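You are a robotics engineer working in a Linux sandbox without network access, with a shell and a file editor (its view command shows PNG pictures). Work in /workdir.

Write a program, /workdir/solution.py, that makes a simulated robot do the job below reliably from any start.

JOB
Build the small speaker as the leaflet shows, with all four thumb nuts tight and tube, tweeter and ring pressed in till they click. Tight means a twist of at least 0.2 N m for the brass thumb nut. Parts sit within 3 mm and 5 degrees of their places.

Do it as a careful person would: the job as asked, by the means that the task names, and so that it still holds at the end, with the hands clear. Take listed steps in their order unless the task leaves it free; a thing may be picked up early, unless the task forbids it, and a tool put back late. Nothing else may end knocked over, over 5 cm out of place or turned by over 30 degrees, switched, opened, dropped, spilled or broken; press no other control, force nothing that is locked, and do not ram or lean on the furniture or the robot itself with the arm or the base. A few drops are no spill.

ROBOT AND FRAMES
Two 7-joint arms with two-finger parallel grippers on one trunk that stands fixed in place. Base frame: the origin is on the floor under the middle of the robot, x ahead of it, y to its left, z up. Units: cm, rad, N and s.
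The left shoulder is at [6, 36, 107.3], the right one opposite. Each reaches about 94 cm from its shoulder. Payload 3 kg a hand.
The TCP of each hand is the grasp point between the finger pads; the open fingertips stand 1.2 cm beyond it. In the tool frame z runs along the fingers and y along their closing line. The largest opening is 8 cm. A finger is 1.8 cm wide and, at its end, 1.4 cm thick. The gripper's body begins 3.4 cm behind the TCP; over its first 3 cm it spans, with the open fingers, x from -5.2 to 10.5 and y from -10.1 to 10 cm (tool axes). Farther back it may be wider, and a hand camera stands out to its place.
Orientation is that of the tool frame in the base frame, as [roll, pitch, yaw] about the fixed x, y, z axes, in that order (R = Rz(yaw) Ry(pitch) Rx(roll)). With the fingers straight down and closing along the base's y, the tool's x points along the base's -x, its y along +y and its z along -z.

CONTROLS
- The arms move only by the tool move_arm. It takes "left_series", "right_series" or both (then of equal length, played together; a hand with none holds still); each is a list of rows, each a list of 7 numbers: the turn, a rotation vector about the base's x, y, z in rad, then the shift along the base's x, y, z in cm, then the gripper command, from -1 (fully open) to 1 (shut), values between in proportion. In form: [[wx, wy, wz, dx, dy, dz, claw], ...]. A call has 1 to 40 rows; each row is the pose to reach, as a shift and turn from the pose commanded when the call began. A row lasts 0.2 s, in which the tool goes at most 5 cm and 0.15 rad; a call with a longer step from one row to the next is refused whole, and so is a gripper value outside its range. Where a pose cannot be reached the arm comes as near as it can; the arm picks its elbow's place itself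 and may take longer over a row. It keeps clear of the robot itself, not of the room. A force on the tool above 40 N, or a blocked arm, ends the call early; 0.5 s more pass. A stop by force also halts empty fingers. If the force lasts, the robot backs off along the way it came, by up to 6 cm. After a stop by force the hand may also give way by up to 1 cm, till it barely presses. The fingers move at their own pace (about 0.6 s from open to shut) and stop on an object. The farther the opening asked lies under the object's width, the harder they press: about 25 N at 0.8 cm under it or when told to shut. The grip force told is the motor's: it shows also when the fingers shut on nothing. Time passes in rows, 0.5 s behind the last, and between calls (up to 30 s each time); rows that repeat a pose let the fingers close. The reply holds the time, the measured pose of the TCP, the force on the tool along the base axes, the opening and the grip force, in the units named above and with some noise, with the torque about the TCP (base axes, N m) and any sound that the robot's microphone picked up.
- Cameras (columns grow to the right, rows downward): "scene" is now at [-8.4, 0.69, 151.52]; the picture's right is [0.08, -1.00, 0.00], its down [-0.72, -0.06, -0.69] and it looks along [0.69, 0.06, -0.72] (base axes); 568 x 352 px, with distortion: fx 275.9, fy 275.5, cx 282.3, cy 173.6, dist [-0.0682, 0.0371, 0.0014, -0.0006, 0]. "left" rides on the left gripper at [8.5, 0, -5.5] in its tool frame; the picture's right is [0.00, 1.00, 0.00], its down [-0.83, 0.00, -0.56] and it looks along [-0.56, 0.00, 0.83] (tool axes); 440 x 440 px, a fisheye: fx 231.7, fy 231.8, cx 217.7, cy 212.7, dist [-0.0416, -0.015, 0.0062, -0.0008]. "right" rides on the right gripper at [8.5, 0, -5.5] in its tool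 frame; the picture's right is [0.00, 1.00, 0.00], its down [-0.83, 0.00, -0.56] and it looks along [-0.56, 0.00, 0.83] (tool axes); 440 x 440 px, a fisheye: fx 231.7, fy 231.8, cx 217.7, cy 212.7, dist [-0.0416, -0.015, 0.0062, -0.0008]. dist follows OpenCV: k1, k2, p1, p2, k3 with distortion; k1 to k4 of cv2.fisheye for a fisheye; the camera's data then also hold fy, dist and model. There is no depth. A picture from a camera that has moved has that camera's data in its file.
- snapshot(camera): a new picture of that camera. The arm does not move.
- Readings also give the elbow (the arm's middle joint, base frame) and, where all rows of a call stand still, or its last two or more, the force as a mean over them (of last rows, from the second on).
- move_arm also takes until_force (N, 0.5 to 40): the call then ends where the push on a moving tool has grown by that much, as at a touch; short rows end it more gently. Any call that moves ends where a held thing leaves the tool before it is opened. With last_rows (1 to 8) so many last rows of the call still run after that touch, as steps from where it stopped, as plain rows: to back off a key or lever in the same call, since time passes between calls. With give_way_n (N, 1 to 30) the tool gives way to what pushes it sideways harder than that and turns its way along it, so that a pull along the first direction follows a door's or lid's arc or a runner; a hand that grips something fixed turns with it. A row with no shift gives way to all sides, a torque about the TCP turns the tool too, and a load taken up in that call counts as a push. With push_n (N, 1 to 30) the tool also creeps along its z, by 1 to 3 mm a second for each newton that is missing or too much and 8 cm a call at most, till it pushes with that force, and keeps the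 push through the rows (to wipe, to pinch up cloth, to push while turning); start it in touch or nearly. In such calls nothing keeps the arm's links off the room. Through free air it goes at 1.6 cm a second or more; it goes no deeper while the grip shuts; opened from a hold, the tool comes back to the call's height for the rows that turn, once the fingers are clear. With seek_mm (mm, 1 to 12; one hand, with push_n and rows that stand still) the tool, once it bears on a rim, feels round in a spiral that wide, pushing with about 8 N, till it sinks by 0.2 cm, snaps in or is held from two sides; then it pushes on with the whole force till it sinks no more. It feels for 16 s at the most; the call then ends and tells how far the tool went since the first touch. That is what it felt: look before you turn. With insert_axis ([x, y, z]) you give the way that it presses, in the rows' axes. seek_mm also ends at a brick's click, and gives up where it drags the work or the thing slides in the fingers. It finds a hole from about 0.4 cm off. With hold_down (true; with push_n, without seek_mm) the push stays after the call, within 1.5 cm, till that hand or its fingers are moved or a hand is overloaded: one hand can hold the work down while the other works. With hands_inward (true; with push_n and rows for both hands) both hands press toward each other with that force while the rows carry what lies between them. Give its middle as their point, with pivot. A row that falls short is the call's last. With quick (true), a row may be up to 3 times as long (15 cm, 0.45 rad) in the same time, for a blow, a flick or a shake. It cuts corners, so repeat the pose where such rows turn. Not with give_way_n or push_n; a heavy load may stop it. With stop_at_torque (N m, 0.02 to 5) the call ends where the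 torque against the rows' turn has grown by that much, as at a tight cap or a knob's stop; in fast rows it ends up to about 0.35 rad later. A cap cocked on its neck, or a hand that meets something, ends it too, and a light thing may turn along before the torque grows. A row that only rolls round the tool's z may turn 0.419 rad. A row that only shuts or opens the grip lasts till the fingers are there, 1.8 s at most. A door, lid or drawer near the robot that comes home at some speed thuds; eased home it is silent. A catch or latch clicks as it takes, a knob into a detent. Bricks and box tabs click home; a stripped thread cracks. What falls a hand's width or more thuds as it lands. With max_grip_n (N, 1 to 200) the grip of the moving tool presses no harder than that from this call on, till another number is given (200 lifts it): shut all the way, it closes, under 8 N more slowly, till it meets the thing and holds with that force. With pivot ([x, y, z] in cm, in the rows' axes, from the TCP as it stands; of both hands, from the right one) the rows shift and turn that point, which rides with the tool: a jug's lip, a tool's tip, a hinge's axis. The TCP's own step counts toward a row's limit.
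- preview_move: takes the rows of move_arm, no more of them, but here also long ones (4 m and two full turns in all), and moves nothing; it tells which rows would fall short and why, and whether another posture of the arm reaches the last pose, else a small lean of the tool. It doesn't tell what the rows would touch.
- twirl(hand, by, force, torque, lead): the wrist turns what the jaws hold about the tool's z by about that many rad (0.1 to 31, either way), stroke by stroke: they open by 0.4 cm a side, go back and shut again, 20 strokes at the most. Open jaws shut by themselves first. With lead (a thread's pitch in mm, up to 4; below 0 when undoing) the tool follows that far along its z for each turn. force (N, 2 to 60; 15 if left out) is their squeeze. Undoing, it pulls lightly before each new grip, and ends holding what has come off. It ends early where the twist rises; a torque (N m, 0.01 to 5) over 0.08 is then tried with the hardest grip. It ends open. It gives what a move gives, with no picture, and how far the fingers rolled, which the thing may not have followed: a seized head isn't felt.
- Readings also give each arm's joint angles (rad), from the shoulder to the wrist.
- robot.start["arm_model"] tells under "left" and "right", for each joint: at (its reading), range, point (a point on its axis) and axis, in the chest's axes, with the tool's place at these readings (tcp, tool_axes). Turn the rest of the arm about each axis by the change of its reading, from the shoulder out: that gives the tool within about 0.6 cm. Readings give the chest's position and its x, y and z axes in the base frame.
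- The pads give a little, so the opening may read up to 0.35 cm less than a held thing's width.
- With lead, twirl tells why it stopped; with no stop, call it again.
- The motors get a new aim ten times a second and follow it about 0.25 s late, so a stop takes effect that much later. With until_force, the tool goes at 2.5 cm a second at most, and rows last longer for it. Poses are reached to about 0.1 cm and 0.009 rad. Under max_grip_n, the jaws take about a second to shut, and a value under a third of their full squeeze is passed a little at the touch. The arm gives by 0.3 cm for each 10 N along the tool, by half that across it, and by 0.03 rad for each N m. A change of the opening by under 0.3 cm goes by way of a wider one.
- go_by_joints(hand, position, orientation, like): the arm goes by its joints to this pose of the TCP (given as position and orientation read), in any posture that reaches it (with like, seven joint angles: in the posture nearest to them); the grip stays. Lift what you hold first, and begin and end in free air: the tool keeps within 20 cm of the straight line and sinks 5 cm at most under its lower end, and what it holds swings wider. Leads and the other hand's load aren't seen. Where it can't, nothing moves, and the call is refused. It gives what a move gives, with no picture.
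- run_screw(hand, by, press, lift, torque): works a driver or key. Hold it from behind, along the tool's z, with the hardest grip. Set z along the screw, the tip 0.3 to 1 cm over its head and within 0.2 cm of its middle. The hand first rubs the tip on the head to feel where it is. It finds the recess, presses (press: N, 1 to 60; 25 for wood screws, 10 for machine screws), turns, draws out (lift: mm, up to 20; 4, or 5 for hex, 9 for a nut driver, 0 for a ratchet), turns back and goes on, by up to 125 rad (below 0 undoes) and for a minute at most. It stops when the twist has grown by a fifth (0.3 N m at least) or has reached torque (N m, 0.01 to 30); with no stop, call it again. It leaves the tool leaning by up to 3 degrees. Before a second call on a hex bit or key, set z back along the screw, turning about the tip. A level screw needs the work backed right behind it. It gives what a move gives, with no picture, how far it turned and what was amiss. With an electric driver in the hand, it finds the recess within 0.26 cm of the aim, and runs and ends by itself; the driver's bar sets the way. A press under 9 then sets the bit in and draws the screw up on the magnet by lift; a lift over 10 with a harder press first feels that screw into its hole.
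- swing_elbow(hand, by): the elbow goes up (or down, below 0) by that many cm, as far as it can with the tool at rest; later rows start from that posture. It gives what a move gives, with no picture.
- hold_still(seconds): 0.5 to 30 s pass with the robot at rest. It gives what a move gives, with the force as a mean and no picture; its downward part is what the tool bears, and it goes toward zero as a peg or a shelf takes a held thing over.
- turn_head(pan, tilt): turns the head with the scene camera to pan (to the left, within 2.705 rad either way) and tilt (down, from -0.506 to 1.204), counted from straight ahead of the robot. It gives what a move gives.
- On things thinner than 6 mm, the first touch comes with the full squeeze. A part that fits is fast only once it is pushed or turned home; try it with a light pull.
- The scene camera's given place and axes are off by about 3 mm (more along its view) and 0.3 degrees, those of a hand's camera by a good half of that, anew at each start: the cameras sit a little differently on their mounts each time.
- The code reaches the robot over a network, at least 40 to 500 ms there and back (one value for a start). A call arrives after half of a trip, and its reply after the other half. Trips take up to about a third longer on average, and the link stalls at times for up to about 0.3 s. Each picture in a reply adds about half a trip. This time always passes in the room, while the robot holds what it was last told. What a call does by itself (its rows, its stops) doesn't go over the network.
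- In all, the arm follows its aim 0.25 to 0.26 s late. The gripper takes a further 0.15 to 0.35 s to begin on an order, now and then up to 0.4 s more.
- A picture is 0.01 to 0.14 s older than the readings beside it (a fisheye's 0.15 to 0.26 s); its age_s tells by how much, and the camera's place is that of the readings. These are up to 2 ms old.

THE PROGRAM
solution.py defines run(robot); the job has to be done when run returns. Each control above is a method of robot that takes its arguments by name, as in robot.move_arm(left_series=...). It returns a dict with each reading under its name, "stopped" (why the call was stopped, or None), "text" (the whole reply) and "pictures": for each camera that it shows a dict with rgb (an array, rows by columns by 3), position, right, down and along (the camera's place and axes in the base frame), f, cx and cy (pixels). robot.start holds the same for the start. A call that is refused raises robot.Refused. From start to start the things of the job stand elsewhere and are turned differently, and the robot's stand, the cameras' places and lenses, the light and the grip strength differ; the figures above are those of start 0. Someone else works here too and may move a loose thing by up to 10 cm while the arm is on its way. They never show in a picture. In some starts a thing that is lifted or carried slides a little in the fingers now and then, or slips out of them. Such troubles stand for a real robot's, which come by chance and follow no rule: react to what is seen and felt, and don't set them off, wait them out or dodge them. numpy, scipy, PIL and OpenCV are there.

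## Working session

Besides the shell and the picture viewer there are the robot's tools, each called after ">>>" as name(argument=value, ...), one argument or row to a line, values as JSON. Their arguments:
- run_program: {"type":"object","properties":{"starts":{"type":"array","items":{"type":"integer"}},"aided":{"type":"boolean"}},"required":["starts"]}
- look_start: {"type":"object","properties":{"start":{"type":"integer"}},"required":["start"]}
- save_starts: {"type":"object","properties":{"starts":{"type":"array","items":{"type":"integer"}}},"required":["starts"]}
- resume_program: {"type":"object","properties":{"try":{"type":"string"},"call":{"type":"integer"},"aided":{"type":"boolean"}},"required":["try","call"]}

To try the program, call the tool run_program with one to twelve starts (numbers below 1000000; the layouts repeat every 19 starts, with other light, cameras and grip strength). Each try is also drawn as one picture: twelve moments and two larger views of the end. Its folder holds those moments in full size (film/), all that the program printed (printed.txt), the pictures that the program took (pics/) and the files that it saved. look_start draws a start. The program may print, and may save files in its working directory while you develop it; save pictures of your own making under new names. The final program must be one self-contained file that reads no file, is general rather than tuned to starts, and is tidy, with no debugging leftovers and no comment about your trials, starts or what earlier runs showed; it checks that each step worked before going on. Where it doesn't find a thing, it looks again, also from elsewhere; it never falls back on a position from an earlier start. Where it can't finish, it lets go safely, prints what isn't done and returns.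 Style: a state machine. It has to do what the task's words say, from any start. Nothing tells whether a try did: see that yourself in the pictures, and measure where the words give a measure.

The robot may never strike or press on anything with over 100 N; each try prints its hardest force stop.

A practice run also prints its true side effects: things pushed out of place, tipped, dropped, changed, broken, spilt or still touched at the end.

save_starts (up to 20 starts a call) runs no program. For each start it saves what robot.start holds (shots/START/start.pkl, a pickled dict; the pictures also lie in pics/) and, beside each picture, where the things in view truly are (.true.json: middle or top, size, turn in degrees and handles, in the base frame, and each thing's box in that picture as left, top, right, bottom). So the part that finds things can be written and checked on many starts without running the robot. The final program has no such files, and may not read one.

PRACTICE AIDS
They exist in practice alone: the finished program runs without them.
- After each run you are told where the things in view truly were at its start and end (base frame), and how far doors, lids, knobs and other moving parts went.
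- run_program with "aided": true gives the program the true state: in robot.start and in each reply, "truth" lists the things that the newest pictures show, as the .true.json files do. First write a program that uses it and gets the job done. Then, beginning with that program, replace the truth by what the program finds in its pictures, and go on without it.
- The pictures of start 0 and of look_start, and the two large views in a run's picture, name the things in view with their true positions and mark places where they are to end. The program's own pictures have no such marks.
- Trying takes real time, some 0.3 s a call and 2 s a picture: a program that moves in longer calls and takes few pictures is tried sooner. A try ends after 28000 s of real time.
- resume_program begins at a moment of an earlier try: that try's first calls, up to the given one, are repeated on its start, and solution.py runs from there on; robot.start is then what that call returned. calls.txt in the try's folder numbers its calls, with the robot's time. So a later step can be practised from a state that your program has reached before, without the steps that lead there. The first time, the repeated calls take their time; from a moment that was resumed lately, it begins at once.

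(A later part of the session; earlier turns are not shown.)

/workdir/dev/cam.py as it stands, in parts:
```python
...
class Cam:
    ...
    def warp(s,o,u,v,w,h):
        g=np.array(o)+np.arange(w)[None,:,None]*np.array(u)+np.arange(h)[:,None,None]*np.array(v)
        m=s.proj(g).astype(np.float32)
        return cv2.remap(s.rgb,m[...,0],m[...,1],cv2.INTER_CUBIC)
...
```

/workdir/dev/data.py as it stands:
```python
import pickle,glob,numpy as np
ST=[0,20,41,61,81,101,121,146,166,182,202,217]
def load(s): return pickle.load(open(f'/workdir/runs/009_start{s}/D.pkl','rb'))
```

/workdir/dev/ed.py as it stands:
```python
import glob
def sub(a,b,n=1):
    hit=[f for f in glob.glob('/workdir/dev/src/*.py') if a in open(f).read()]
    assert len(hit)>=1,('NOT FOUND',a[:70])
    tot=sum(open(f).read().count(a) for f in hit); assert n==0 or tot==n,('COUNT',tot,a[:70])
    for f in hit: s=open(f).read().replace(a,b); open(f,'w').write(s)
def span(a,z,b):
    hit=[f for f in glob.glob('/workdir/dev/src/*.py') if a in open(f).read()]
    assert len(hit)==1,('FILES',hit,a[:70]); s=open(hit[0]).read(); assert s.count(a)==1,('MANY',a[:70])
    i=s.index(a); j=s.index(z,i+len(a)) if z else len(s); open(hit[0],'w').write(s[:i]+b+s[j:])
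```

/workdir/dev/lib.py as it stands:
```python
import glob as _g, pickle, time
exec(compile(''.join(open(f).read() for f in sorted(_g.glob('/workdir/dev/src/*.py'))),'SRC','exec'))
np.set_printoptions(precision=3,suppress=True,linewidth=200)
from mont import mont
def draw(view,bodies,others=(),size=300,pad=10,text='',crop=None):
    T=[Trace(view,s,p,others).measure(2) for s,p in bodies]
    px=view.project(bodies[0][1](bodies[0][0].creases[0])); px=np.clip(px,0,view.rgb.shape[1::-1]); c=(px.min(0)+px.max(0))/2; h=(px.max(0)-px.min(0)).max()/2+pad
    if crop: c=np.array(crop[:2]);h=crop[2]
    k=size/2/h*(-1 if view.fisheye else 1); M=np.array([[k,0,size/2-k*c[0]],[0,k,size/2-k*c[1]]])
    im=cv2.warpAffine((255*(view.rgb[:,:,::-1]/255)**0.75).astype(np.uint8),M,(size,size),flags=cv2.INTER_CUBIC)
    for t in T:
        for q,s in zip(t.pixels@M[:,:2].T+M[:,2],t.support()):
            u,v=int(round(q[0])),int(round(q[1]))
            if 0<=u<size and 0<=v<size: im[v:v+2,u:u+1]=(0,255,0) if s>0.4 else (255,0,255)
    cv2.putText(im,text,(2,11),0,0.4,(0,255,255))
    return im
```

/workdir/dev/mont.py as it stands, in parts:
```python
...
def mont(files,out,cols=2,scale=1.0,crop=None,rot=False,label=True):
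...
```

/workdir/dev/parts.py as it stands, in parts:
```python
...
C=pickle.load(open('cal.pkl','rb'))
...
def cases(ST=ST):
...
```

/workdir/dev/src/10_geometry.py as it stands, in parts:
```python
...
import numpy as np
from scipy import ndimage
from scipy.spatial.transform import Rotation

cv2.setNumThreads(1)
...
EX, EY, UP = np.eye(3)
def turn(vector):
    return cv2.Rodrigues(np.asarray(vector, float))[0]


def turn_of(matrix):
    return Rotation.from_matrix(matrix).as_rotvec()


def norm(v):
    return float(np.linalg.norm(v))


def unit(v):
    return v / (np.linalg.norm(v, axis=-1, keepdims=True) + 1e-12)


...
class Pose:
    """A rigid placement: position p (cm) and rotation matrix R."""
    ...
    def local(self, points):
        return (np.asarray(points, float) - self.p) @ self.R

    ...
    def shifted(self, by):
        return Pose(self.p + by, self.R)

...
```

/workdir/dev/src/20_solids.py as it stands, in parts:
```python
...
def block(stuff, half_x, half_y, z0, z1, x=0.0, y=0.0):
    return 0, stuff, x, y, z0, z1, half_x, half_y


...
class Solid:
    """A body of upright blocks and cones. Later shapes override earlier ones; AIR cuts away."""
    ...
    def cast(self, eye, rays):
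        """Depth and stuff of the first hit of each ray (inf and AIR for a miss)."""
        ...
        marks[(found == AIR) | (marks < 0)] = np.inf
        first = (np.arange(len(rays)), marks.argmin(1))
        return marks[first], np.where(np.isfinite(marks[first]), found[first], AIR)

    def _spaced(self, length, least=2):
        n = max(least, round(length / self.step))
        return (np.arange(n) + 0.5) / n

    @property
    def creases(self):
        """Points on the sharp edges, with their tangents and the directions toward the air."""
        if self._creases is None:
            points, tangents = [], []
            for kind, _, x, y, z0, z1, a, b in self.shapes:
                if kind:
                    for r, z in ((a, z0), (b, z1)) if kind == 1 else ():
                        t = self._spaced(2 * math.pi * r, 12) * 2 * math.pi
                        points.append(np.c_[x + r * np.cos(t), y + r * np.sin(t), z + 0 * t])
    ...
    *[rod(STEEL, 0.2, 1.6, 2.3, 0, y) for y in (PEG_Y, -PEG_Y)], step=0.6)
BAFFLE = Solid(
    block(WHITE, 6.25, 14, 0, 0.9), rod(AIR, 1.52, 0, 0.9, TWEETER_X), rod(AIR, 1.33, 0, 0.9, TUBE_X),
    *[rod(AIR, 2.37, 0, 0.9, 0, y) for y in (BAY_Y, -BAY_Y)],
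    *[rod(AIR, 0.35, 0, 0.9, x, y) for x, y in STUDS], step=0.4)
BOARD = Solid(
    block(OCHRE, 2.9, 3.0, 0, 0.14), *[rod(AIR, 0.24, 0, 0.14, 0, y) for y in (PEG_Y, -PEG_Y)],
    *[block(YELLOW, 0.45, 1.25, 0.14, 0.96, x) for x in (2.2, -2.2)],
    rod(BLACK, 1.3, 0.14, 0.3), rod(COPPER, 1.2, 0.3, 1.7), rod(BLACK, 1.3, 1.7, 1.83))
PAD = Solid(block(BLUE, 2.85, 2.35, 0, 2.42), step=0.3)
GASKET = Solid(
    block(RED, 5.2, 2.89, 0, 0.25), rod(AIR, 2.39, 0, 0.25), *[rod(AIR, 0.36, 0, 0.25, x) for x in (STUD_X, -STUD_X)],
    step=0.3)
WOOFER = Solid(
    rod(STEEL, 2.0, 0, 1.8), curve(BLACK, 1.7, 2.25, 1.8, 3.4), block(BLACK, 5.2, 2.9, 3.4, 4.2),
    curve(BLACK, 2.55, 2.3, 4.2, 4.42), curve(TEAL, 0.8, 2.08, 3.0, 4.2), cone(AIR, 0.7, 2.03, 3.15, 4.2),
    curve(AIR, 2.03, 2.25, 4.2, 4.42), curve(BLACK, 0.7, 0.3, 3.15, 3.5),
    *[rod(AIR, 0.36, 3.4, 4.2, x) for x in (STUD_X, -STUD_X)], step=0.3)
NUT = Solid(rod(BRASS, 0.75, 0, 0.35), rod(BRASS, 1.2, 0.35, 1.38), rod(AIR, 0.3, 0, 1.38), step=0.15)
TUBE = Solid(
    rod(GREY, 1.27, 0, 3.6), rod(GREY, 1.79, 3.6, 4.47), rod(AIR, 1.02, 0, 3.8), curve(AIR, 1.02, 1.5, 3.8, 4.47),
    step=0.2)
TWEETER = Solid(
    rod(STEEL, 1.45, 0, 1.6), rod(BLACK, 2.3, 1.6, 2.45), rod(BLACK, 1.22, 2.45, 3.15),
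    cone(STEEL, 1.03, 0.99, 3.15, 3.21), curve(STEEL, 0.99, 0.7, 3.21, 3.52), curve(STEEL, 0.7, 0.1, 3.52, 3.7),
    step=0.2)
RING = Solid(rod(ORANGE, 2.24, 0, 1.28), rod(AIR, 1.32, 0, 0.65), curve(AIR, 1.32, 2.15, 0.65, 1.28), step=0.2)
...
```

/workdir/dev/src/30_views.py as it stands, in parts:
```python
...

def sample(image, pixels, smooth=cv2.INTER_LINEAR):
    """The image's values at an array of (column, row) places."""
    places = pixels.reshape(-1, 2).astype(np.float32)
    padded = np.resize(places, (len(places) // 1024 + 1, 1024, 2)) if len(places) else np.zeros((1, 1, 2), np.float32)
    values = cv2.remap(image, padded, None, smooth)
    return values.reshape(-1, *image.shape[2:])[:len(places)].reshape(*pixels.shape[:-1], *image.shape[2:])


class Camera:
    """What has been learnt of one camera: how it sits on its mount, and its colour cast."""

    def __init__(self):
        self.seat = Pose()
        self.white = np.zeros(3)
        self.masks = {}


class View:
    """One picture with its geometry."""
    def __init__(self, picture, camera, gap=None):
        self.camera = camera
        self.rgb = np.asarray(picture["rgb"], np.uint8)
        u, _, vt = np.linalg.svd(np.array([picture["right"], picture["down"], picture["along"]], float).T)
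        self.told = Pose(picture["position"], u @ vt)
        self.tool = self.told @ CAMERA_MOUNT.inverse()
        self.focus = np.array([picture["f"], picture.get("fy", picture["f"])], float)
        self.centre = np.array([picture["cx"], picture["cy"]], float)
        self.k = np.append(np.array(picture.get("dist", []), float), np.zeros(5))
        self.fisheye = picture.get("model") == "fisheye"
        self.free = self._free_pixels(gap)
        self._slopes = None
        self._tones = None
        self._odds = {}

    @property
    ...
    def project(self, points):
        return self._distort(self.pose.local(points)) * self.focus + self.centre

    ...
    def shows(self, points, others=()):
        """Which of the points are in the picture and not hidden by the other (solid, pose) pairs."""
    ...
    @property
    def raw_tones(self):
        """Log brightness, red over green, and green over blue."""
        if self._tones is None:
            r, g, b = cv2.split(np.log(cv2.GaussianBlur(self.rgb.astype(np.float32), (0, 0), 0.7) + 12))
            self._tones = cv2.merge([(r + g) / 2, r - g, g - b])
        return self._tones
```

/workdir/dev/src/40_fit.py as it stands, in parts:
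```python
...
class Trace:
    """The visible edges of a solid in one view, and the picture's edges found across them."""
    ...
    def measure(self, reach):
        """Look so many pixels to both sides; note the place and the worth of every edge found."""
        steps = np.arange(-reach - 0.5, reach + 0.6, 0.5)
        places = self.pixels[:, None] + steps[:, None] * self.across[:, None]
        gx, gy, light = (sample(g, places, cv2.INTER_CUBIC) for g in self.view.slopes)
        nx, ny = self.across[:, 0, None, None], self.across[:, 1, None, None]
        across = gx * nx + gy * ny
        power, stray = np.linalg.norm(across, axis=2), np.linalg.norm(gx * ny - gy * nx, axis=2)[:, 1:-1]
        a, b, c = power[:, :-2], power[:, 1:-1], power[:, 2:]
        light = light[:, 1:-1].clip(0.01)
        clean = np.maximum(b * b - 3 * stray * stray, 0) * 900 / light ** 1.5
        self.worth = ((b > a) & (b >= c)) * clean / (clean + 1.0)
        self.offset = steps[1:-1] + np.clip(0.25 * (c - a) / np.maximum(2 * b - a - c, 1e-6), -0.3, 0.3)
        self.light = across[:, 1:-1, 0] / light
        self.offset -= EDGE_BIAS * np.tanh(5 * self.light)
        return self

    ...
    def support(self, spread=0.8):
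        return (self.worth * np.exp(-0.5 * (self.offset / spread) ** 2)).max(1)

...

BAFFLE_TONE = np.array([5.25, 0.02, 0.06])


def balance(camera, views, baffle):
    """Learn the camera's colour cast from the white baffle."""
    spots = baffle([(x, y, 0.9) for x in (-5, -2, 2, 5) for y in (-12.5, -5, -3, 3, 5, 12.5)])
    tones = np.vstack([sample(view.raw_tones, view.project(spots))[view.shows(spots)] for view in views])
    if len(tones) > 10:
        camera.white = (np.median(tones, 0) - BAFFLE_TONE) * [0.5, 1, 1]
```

```bash
cd /workdir/dev
python - <<'E'
from ed import *
sub("from scipy import ndimage\nfrom scipy.spatial.transform import Rotation\n","")
sub("    return Rotation.from_matrix(matrix).as_rotvec()","    return cv2.Rodrigues(np.ascontiguousarray(matrix))[0].ravel()")
sub("        self._tones = None\n        self._odds = {}\n","        self._odds = None\n        self._gaps = None\n")
span('''    @property
    def raw_tones''',None,'''    def raw_tones(self):
        """Log brightness, red over green, and green over blue."""
        r, g, b = cv2.split(np.log(cv2.GaussianBlur(self.rgb.astype(np.float32), (0, 0), 0.7) + 12))
        return cv2.merge([(r + g) / 2, r - g, g - b])

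    @property
    def odds(self):
        """For each stuff and pixel, how far the colour speaks for it against the background: -100 to 100."""
        if self._odds is None:
            tones = cv2.split(self.raw_tones() - self.camera.white.astype(np.float32))

            def likeness(stuff):
                mean, spread = TONES[stuff]
                return -3 * np.log1p(sum(((t - m) / s) ** 2 for t, m, s in zip(tones, mean, spread)) / 5)

            rest = np.maximum.reduce([likeness(stuff) for stuff in (FELT, PINE, WOOD, WHITE)])
            self._odds = np.zeros((len(TONES) + 1, *self.free.shape), np.int8)
            for stuff in TONES:
                self._odds[stuff] = np.clip(likeness(stuff) - np.maximum(rest, -4.5) + 0.5, -2, 2) * 50 * self.free
        return self._odds

    @property
    def gaps(self):
        """For each of eight directions and each pixel, the distance to the nearest such edge, in quarter pixels."""
        if self._gaps is None:
            gx, gy, light = self.slopes
            gain = (3000 / light ** 0.75)[..., None]
            edges = cv2.Canny((gx * gain).astype(np.int16), (gy * gain).astype(np.int16), 55, 90, L2gradient=True) > 0
            doubled = np.arctan2(2 * (gx * gy).sum(2), (gx * gx - gy * gy).sum(2))
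            self._gaps = np.zeros((8, *edges.shape), np.uint8)
            for k in range(8):
                chosen = edges & (np.cos(doubled - k * math.pi / 4) > 0.72)
                far = cv2.distanceTransform((~chosen).astype(np.uint8), cv2.DIST_L2, 3)
                self._gaps[k] = np.where(self.free, np.minimum(far * 4, 254), 255)
        return self._gaps


''')
sub('''

def sample(''','''
# Mean and spread of each stuff's tones (see View.raw_tones).
TONES = {
    WOOD: ((4.6, 0.195, 0.355), (0.45, 0.03, 0.045)), STEEL: ((4.85, 0.01, 0.03), (0.35, 0.035, 0.06)),
    WHITE: ((5.2, 0.02, 0.06), (0.22, 0.02, 0.025)), BLACK: ((3.78, 0.0, 0.0), (0.19, 0.035, 0.04)),
    BLUE: ((4.25, -0.18, -0.15), (0.3, 0.035, 0.035)), RED: ((4.52, 0.77, 0.25), (0.25, 0.07, 0.045)),
    TEAL: ((4.34, -0.27, -0.04), (0.28, 0.045, 0.03)), BRASS: ((4.66, 0.255, 0.95), (0.35, 0.045, 0.17)),
    ORANGE: ((4.8, 0.44, 0.85), (0.28, 0.05, 0.2)), GREY: ((4.2, -0.01, 0.0), (0.42, 0.03, 0.045)),
    OCHRE: ((4.55, 0.24, 0.65), (0.3, 0.03, 0.09)), YELLOW: ((4.85, 0.19, 1.08), (0.28, 0.03, 0.17)),
    COPPER: ((4.1, 0.66, 0.95), (0.25, 0.12, 0.25)), FELT: ((4.38, -0.015, -0.01), (0.22, 0.022, 0.022)),
    PINE: ((4.8, 0.145, 0.315), (0.28, 0.025, 0.035)),
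}


def sample(''')
sub("BAFFLE_TONE = np.array([5.25, 0.02, 0.06])\n\n\n",""); sub("BAFFLE_TONE","TONES[WHITE][0]"); sub("view.raw_tones,","view.raw_tones(),")
sub("BAFFLE = Solid(","MAT = Solid(block(FELT, 17.5, 38.0, 0, 0.8), step=1.5)\nBAFFLE = Solid(")
E
sed -i 's/^from mont/from scipy.spatial.transform import Rotation\nfrom mont/' lib.py
cat > src/50_search.py <<'E'
# ---------------------------------------------------------------- finding things

class Kind:
    """A kind of part: its shape, its telling colour, how it is gripped and how it can lie."""

    def __init__(self, name, solid, colour, width, grip_z, lies=None):
        self.name = name
        self.solid = solid
        self.colour = colour
        self.width = width
        self.grip_z = grip_z
        self.round = lies is None
        spins = [turn(UP * a) for a in np.radians(np.arange(0, 360, 30 if self.round else 15))]
        half = spins[:1 if self.round else 12]
        if self.round:
            lies = [EY * math.radians(a) for a in (22, 44, 66, 88, 112, 140)]
        self.upright = half
        self.fallen = [spin @ turn(lie) for lie in lies for spin in spins] + [spin @ turn(EY * math.pi) for spin in half]


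def face_points(view, solid, pose, others, count):
    """Evenly spread points of the solid that the view shows, their stuffs, and the area that each stands for."""
    eye = pose.local(view.pose.p)
    ahead = unit(solid.middle - eye)
    u = unit(np.cross(ahead, EX if abs(ahead[0]) < 0.8 else EY))
    axes = np.array([u, np.cross(ahead, u)])
    corners = np.array(list(itertools.product(*zip(solid.low, solid.high)))) - eye
    spread = corners @ axes.T / np.maximum(corners @ ahead, 1.0)[:, None]
    low, size = spread.min(0), np.ptp(spread, axis=0)
    run = (np.arange(count) + 0.5) / count
    rays = unit(ahead + (low + size * np.stack(np.meshgrid(run, run), -1).reshape(-1, 2)) @ axes)
    depth, stuff = solid.cast(eye, rays)
    hit = stuff != AIR
    points = pose(eye + rays[hit] * depth[hit, None])
    seen = view.shows(points, others)
    return points[seen], stuff[hit][seen], size.prod() * (norm(solid.middle - eye) / count) ** 2, int(hit.sum())


def look_up(layers, layer, pixels):
    rows, columns = layers.shape[1:]
    places = (pixels + 0.5).astype(np.int32)
    return layers[layer, places[..., 1].clip(0, rows - 1), places[..., 0].clip(0, columns - 1)]


class Sighting:
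    """How well the pictures bear out a solid at a pose."""

    def __init__(self, solid, pose, views, others=()):
        self.pose = pose
        self.score = self.shown = 0.0
        edges, colours = np.array([0, 3.0]), np.array([0, 3.0])
        for view in views:
            points, stuff, area, whole = face_points(view, solid, pose, others, 36)
            if not len(points):
                continue
            odds = look_up(view.odds, stuff, view.project(points)) / 100
            trace = Trace(view, solid, pose, others).measure(2)
            good, weight = trace.weight @ trace.support(), trace.weight.sum()
            self.score += area * odds.sum() + 1.5 * solid.step * (good - 0.35 * weight)
            self.shown += len(points) / whole
            edges += good, weight
            colours += (odds > -0.2).sum(), len(odds)
        self.edges, self.colour = edges[0] / edges[1], colours[0] / colours[1]

    @property
    def fair(self):
        return self.edges > 0.4 and self.colour > 0.65 and self.shown > 0.4

    @property
    def good(self):
        return self.edges > 0.58 and self.colour > 0.85 and self.shown > 0.7


def slide(solid, pose, views, others, shifts, grain):
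    """The best of the given shifts of a pose, with a rough score."""
    total = np.zeros(len(shifts))
    middle = pose(solid.middle)
    for view in views:
        points, stuff, area, _ = face_points(view, solid, pose, others, 13)
        if not len(points):
            continue
        moves = (view.project(middle + shifts) - view.project(middle))[:, None].astype(np.float32)
        total += look_up(view.odds, stuff, view.project(points).astype(np.float32) + moves).sum(1) * area / 100
        trace = Trace(view, solid, pose, others)
        every = len(trace.points) // 70 + 1
        across = trace.across[::every]
        bins = np.round(np.arctan2(across[:, 1], across[:, 0]) * 8 / math.pi).astype(int) % 8
        spread = max(1.0, 0.6 * grain * view.focus[0] / norm(middle - view.pose.p))
        worth = np.append(np.exp(-0.5 * (np.arange(255) / 4 / spread) ** 2) - 0.45, 0)
        gaps = look_up(view.gaps, bins, trace.pixels[::every].astype(np.float32) + moves)
        total += worth[gaps] @ trace.weight[::every] * 1.5 * solid.step * every
    return total.max(), pose.shifted(shifts[total.argmax()])


def resting(solid, R, spot):
    """The pose in which the solid, turned by R, has its middle over the spot and its lowest point level with it."""
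    middle = R @ solid.middle
    return Pose(spot - [middle[0], middle[1], (solid.creases[0] @ R[2]).min()], R)


def best_pose(solid, turns, spot, views, others=(), radius=1.5, heights=(-0.5, 0.2), keep=4, belief=LOOSE, grain=0.3):
    """Try the solid in all these turns about a spot; the best sighting after fitting."""
    run = np.arange(-round(radius / grain), round(radius / grain) + 1) * grain
    shifts = np.array([s for s in itertools.product(run, run, heights) if math.hypot(s[0], s[1]) < radius + grain / 2])
    rough = sorted((slide(solid, resting(solid, R, spot), views, others, shifts, grain) for R in turns),
                   key=lambda found: -found[0])
    return max((Sighting(solid, fit(solid, pose, views, others, belief, reaches=(5, 3, 2, 2)), views, others)
                for _, pose in rough[:keep]), key=lambda sighting: sighting.score)


def identify(kind, spot, views, others=(), thorough=True):
    """How a part of this kind lies about the spot: upright, else in any way."""
    best = best_pose(kind.solid, kind.upright, spot, views, others, radius=1.8, keep=2)
    if thorough or not best.good:
        if best.colour > 0.6:
            spot = np.append(best.pose(kind.solid.middle)[:2], spot[2])
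        other = best_pose(kind.solid, kind.fallen, spot, views, others, keep=6)
        if other.score > best.score + (0.03 * abs(best.score) if other.pose.tilt > 2.4 else 0):
            best = other
    return best


def blobs(kind, views, middle, half, others=(), allowed=None):
    """Spots on the level of the middle, within half a size of it, where the colours hint at this kind; best first."""
    cell = 0.3
    solid = kind.solid
    xs, ys = (np.arange(-h, h + cell, cell) for h in np.broadcast_to(half, 2))
    grid = middle + np.stack(np.meshgrid(xs, ys, [0.0], indexing="ij"), -1)[:, :, 0]
    points = grid.reshape(-1, 3) + UP * 0.6 * solid.high[2]
    total, count = np.zeros(len(points)), np.full(len(points), 0.3)
    for view in views:
        seen = view.shows(points, others)
        pixels = view.project(points)
        hint = look_up(view.odds, kind.colour, pixels) > 10
        if kind.colour == GREY:
            ring = 4 * 1.9 * view.focus[0] / np.linalg.norm(points - view.pose.p, axis=1)
            edged = sum(look_up(view.gaps, k, pixels) < ring for k in range(8)) / 8
            hint = hint * edged ** 2 * (0.6 + 0.4 * (look_up(view.odds, BLACK, pixels) > 0))
        total += seen * hint
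        count += seen
    size = 0.4 * (solid.high[0] + solid.high[1]) / 2 / cell
    heat = cv2.GaussianBlur((total / count).reshape(grid.shape[:2]), (0, 0), 1.3 * size)
    peaks = (heat >= cv2.dilate(heat, np.ones((int(size) * 4 + 1,) * 2, np.uint8))) & (heat > 0.14)
    spots = grid[peaks][np.argsort(-heat[peaks])]
    return [spot for spot in spots if allowed is None or allowed(spot)]


QUARTER = math.pi / 2
KINDS = {kind.name: kind for kind in (
    Kind("gasket", GASKET, RED, 5.8, 0.95, [EX * 0.5, EY * 0.3, EY * 0.8]),
    Kind("pad", PAD, BLUE, 4.8, 2.9, [EX * QUARTER, EY * QUARTER, EX * 0.6, EY * 0.6]),
    Kind("woofer", WOOFER, BLACK, 5.8, 4.3, [EX * 1.31, EY * 0.82]),
    Kind("ring", RING, ORANGE, 4.5, 1.5),
    Kind("board", BOARD, OCHRE, 2.6, 2.0, [EX * 0.8, EY * 0.8, EX * 2.35, EY * 2.6]),
    Kind("tweeter", TWEETER, BLACK, 4.6, 3.0),
    Kind("nut", NUT, BRASS, 2.45, 1.7),
    Kind("tube", TUBE, GREY, 3.6, 5.0),
    Kind("baffle", BAFFLE, WHITE, 2.45, 1.35, [EX * 0.3, EY * 0.15]),
)}


E
cat > b.py <<'E'
from parts import *
import sys,collections
half=int(sys.argv[1]); R=collections.defaultdict(list); L=[]
for s,h,k,t,V,O in cases(ST[half::2]):
    kind=KINDS['board' if k=='crossover' else k]; c=np.array(t['centre'])
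    if k in('gasket','pad','woofer') and len(R[k])>=4: continue
    t0=time.time(); sp=blobs(kind,V,np.array([c[0]+0.7,c[1]-0.6,73.6]),3.5,O)
    if not sp: print('noblob',s,k); continue
    b=identify(kind,sp[0],V,O); e=b.pose(kind.solid.middle)-c; dt=math.degrees(b.pose.tilt)-t['tilt']
    R[k].append([norm(e),abs(dt),b.edges,b.colour,time.time()-t0,norm((sp[0]-c)[:2])])
    if norm(e)>0.35 or abs(dt)>4 or t['tilt']>30: print(s,k,t['tilt'],e,round(dt),'%.2f %.2f'%(b.edges,b.colour)); L.append(draw(V[1],[(kind.solid,b.pose)],O,200,text=f'{s} {k}'))
for k in R: print(k,np.mean(R[k],0),np.min(R[k],0)[2:4],np.max(R[k],0)[[0,1,5]])
mont(L,f'/tmp/m{half}.png',8)
E
export OMP_NUM_THREADS=1 OPENBLAS_NUM_THREADS=1; python b.py 0 > /tmp/o0 & python b.py 1; wait; cat /tmp/o0; python -c "
from mont import *; mont([cv2.imread('/tmp/m0.png'),cv2.imread('/tmp/m1.png')],'/tmp/m.png',1)"
```

```text
20 crossover 7 [-3.435  1.833  1.042] 125 0.17 0.41
20 gasket 0 [4.156 2.334 0.336] 30 0.19 0.50
20 woofer 0 [-2.091  1.845  0.145] 82 0.20 0.78
20 nut 90 [ 0.113 -0.473  0.123] 24 0.52 0.85
20 gasket 0 [2.357 4.078 2.959] 47 0.21 0.00
20 woofer 0 [-1.838  3.125  0.488] 179 0.18 0.76
61 crossover 7 [-3.16   1.59   0.853] 125 0.15 0.44
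61 gasket 0 [3.988 2.357 0.501] 31 0.22 0.49
61 woofer 0 [-2.08   1.268 -0.214] 46 0.12 0.60
61 tube 0 [ 0.184  0.713 -0.089] 21 0.31 0.98
61 gasket 0 [3.593 1.527 0.739] 30 0.17 0.42
61 woofer 0 [ 4.029 -2.768  0.872] 46 0.16 0.61
61 nut 90 [ 0.098  0.024 -0.054] -3 0.55 0.94
101 crossover 0 [-1.359  1.497  0.299] 141 0.33 0.36
101 nut 46 [ 0.151 -0.151 -0.26 ] 0 0.63 0.95
146 crossover 0 [-0.553  1.499  0.104] 136 0.20 0.51
146 nut 36 [-0.024 -0.057  0.036] 0 0.58 0.94
146 nut 90 [-0.089  0.018 -0.005] 0 0.62 0.99
146 tweeter 61 [ 0.008 -0.07  -0.066] -1 0.74 0.92
182 crossover 11 [-1.134  1.233  0.38 ] 128 0.16 0.53
182 nut 16 [ 0.068 -0.017 -0.129] 4 0.71 0.97
217 crossover 12 [-2.191  1.817 -0.752] 120 0.17 0.34
crossover [  2.663 129.164   0.198   0.431   0.962   3.712] [0.155 0.341] [  4.03  140.775   4.177]
pad [0.16  1.516 0.626 0.993 0.608 0.555] [0.596 0.988] [0.216 2.107 1.02 ]
gasket [ 4.743 34.58   0.2    0.352  0.66   5.382] [0.175 0.   ] [ 5.563 47.433  5.382]
woofer [ 3.465 88.18   0.167  0.687  0.712  4.637] [0.118 0.598] [  4.965 178.856   6.014]
nut [0.162 2.811 0.71  0.951 0.478 0.213] [0.516 0.852] [ 0.502 24.457  0.412]
tube [0.198 4.178 0.553 0.958 0.508 1.127] [0.313 0.918] [ 0.742 21.147  3.289]
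tweeter [0.097 0.929 0.762 0.936 0.582 1.34 ] [0.686 0.921] [0.135 1.261 1.903]
ring [0.105 1.746 0.76  0.974 0.486 1.269] [0.645 0.968] [0.138 3.174 1.414]
0 crossover 0 [-1.385  1.741  0.085] 142 0.17 0.35
0 gasket 0 [6.192 3.402 2.879] 47 0.34 0.00
0 woofer 0 [-2.576 -2.776 -1.033] 173 0.18 0.78
0 nut 0 [ 0.153 -0.128 -0.341] 6 0.76 0.95
0 gasket 0 [3.743 2.326 0.033] 26 0.22 0.52
0 woofer 0 [ 4.032 -2.827  0.443] 47 0.18 0.56
41 crossover 0 [-1.652  1.516  0.744] 135 0.18 0.52
41 gasket 0 [5.763 3.521 3.379] 46 0.41 0.00
41 woofer 0 [ 5.555 -4.694 -0.499] 177 0.10 0.84
41 gasket 0 [5.609 4.167 3.507] 46 0.32 0.00
41 woofer 0 [ 3.758 -3.045 -0.218] 47 0.18 0.70
41 nut 42 [-0.203 -0.026  0.231] 95 0.55 0.86
81 crossover 0 [-0.771  0.1    0.763] 6 0.23 0.72
81 nut 36 [-0.137  0.054 -0.077] -2 0.58 0.94
81 tube 82 [-0.462  0.259  0.645] 32 0.28 0.83
81 nut 49 [ 0.162  0.059 -0.191] -1 0.55 0.92
121 crossover 6 [-0.244  0.255 -0.915] 161 0.31 0.57
166 crossover 0 [-2.074  1.777  1.301] 132 0.18 0.50
166 nut 40 [ 0.164  0.012 -0.03 ] 0 0.66 0.96
166 tube 82 [ 0.111  0.07  -0.021] -1 0.69 0.98
202 crossover 0 [-0.852  1.457 -0.8  ] 140 0.19 0.50
202 nut 39 [-0.022  0.022 -0.113] 0 0.62 0.90
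crossover [  1.925 119.185   0.211   0.526   0.952   3.594] [0.174 0.349] [  3.025 160.824   4.177]
pad [0.216 1.758 0.655 0.981 0.611 0.303] [0.586 0.935] [0.335 2.62  0.707]
gasket [ 6.852 41.377  0.321  0.13   0.652  5.382] [0.223 0.   ] [ 7.819 47.063  5.382]
woofer [  5.25  111.172   0.158   0.719   0.748   5.752] [0.096 0.557] [  7.289 177.375   6.014]
nut [0.177 5.643 0.718 0.943 0.469 0.244] [0.552 0.861] [ 0.395 95.251  0.51 ]
tube [0.237 5.931 0.587 0.949 0.498 0.769] [0.277 0.826] [ 0.835 31.541  1.414]
tweeter [0.092 1.033 0.737 0.954 0.578 1.871] [0.696 0.932] [0.251 1.256 3.202]
ring [0.152 2.159 0.748 0.984 0.479 1.234] [0.684 0.957] [0.292 3.864 2.802]
```

View /tmp/m.png

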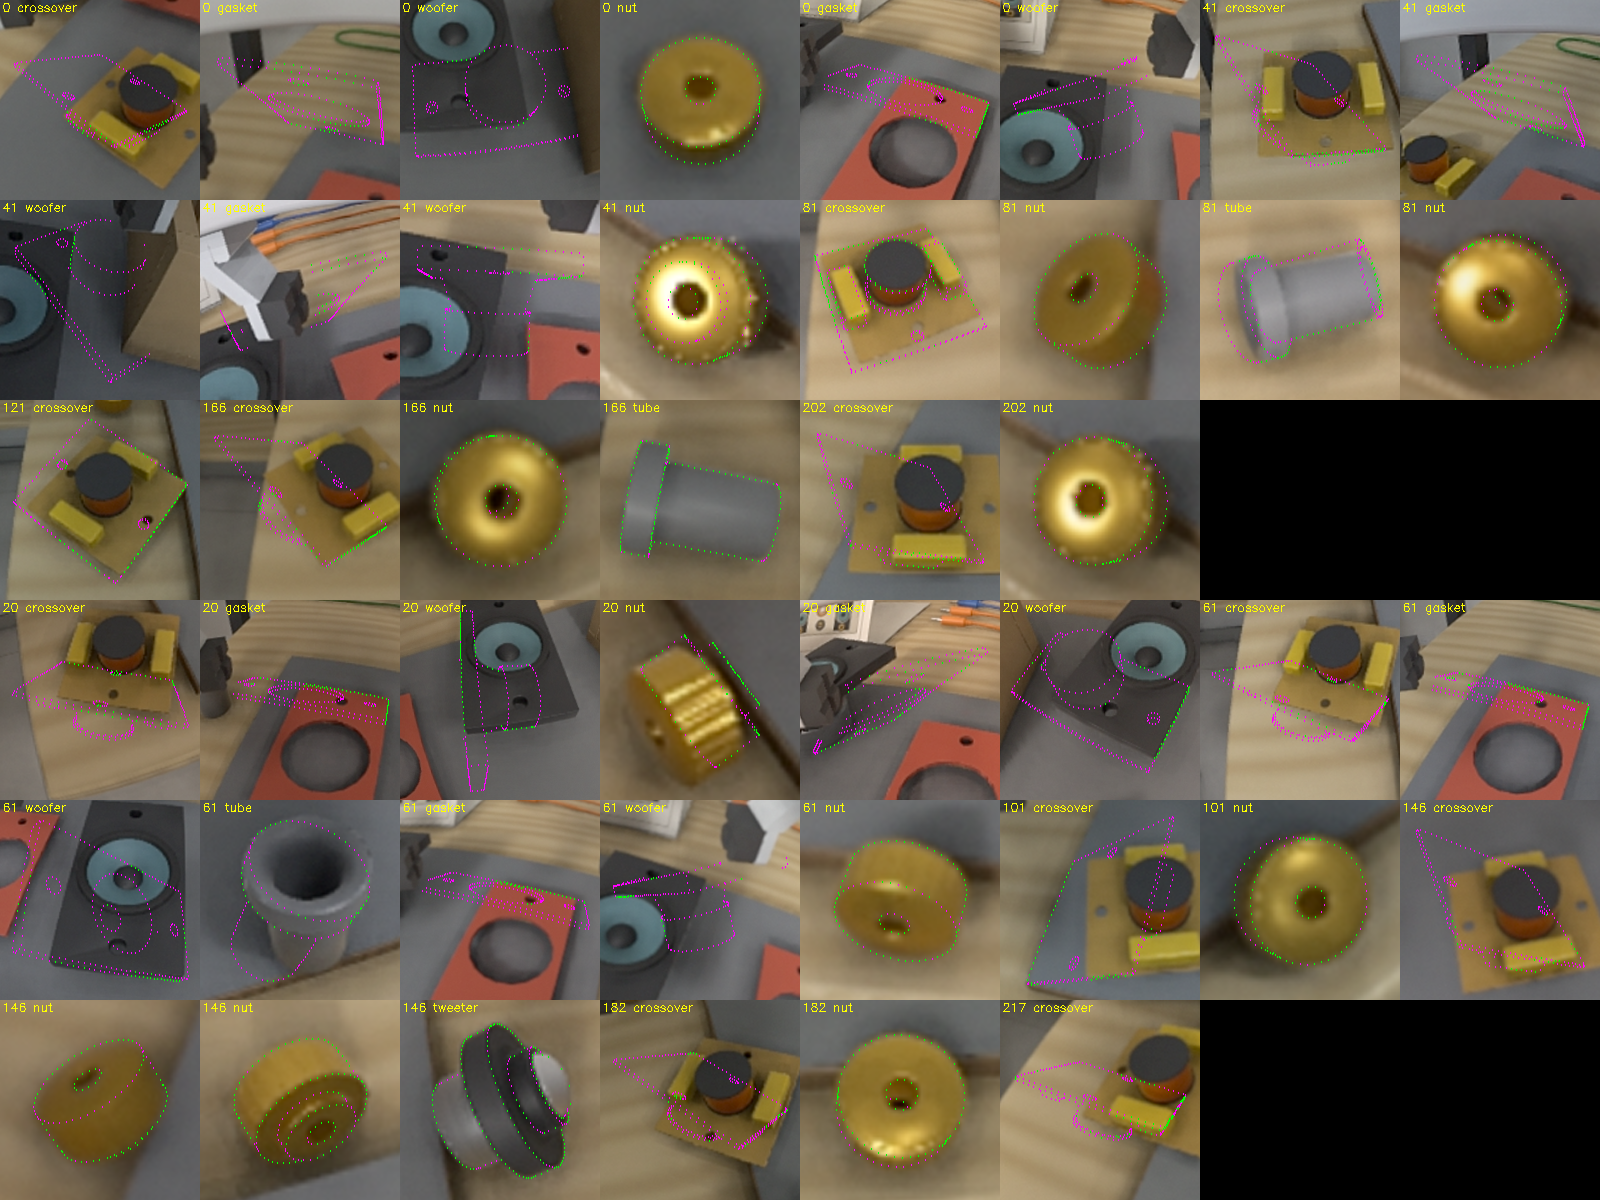

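```bash
cd /workdir/dev; python - <<'E'
from ed import *
sub('''        self.light = across[:, 1:-1, 0] / light
''','''        for stuff, other, side in ((*self.sides, -1), (*self.sides[::-1], 1)):
            beside = places[:, 1:-1] + side * 2 * self.across[:, None]
            odds = look_up(self.view.odds, np.where(stuff == AIR, other, stuff)[:, None], beside) / 100
            sense = np.where(stuff == AIR, -1.0 * np.isin(other, VIVID), np.isin(stuff, VIVID + (BLACK,)))
            self.worth *= np.clip(1 + 0.8 * sense[:, None] * odds, 0, 1)
        self.light = across[:, 1:-1, 0] / light
''')
sub("# Mean and spread of each","VIVID = (BLUE, RED, TEAL, BRASS, ORANGE, OCHRE, YELLOW)\n# Mean and spread of each")
span("def look_up(","class Sighting","")
sub("class Camera:",'''def look_up(layers, layer, pixels):
    rows, columns = layers.shape[1:]
    places = (pixels + 0.5).astype(np.int32)
    return layers[layer, places[..., 1].clip(0, rows - 1), places[..., 0].clip(0, columns - 1)]


class Camera:''')
span("def blobs(","QUARTER =",'''def blobs(kind, views, middle, half, others=(), cell=0.3):
    """Spots on the level of the middle, up to half from it, where the colours hint at this kind; best first."""
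    solid = kind.solid
    size = (solid.high[0] + solid.high[1]) / 2
    xs, ys = (np.arange(-h, h + cell, cell) for h in np.broadcast_to(half, 2) + size)
    grid = middle + np.stack(np.meshgrid(xs, ys, [0.0], indexing="ij"), -1)[:, :, 0]
    points = grid.reshape(-1, 3) + UP * 0.7 * solid.high[2]
    total, count = np.zeros((len(points), 2)), np.full((len(points), 1), 0.3)
    for view in views:
        seen = view.shows(points, others)[:, None]
        pixels = view.project(points)
        match = {stuff: look_up(view.odds, stuff, pixels) > 0 for stuff in set(solid.stuff) | {BLACK}}
        hints = np.c_[np.any([match[stuff] for stuff in set(solid.stuff)], 0), match[kind.colour]]
        if kind.colour == GREY:
            ring = 4 * size * view.focus[0] / np.linalg.norm(points - view.pose.p, axis=1)
            edged = sum(look_up(view.gaps, k, pixels) < ring for k in range(8)) / 8
            hints = ((look_up(view.odds, GREY, pixels) > -60) * edged ** 2 * (0.6 + 0.4 * match[BLACK]))[:, None]
        total += seen * hints
        count += seen
    shares = (total / count).reshape(*grid.shape[:2], 2)
    heat = np.sqrt(cv2.GaussianBlur(shares, (0, 0), 0.7 * size / cell, borderType=cv2.BORDER_CONSTANT).prod(2))
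    peaks = (heat >= cv2.dilate(heat, np.ones((5, 5), np.uint8))) & (heat > 0.13)
    return list(grid[peaks][np.argsort(-heat[peaks])])


''')
sub("reaches=(5, 3, 2, 2)","reaches=(8, 5, 3, 2)")
E
sed -i 's/ or t\[.tilt.\]>30//' b.py; sed -i 's/^mont(L/mont(L or [np.zeros((9,9,3),np.uint8)]/' b.py; cp b.py t_close.py
export OMP_NUM_THREADS=1 OPENBLAS_NUM_THREADS=1; python b.py 0 > /tmp/o0 & python b.py 1; wait; cat /tmp/o0
cat > b.py <<'E'
from parts import *; from cam import Cam; from a import grid
D=load(41); c=C[41,'left'][2][0][0]; r=0.1
V=[p for p in D if p['tag']=='survey']
L=[grid(Cam(V[i]).warp(np.array([c[0]+20,c[1]+y,z]),[0,-r,0],[-r,0,0],500,540),(-y*1+20*(1 if y>0 else -1),-20),r,2) for i,y,z in((2,50,73.8),(3,50,73.0),(6,0,73.8))]
mont(L,'/tmp/m.png',3)
E
python b.py
```

```text
20 tube 0 [-0.235  0.15   0.181] 6 0.58 0.87
101 nut 46 [ 0.148 -0.165 -0.293] -1 0.58 0.96
146 nut 0 [ 0.127 -0.102 -0.231] 7 0.69 0.95
217 nut 0 [ 0.099 -0.085 -0.309] 6 0.67 0.95
crossover [0.117 0.349 0.584 0.903 1.033 0.716] [0.537 0.863] [0.198 0.621 1.051]
pad [0.155 1.397 0.561 0.993 0.662 0.233] [0.441 0.988] [0.222 1.814 0.316]
gasket [0.08  0.251 0.808 0.982 0.728 3.21 ] [0.801 0.979] [0.142 0.45  3.355]
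woofer [0.107 0.622 0.69  0.963 0.766 1.171] [0.619 0.956] [0.157 1.345 1.834]
nut [0.144 2.041 0.666 0.959 0.492 0.265] [0.49  0.905] [0.368 6.952 0.447]
tube [0.118 1.604 0.587 0.948 0.516 0.57 ] [0.508 0.872] [0.332 5.561 1.077]
tweeter [0.098 0.94  0.741 0.936 0.612 0.638] [0.677 0.921] [0.136 1.244 0.922]
ring [0.105 1.714 0.729 0.972 0.521 0.562] [0.638 0.966] [0.132 3.17  0.661]
0 nut 0 [ 0.192 -0.168 -0.35 ] 11 0.72 0.95
0 nut 18 [-0.052 -0.034 -0.128] -4 0.54 0.89
41 pad 0 [ 0.042  0.091 -0.137] 4 0.58 1.00
41 nut 42 [-0.205 -0.021  0.21 ] 96 0.51 0.86
81 tube 82 [ 1.294 -6.265 -0.186] 21 0.33 0.82
166 tube 82 [ 0.973  5.392 -0.157] -37 0.32 0.96
crossover [0.087 0.334 0.594 0.915 1.076 1.016] [0.477 0.882] [0.135 0.473 1.329]
pad [0.211 2.472 0.603 0.982 0.652 0.154] [0.571 0.935] [0.326 4.412 0.316]
gasket [0.107 0.578 0.812 0.982 0.759 2.956] [0.724 0.97 ] [0.188 1.122 3.355]
woofer [0.114 0.561 0.708 0.966 0.814 1.576] [0.668 0.957] [0.197 1.08  1.851]
nut [0.173 5.842 0.666 0.943 0.509 0.26 ] [0.5  0.86] [ 0.434 95.992  0.447]
tube [ 2.056 10.168  0.535  0.943  0.527  1.656] [0.318 0.817] [ 6.399 36.535  5.103]
tweeter [0.094 1.005 0.728 0.955 0.639 0.555] [0.691 0.933] [0.251 1.153 0.781]
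ring [0.143 1.661 0.716 0.985 0.527 0.24 ] [0.661 0.961] [0.291 3.489 0.709]
```

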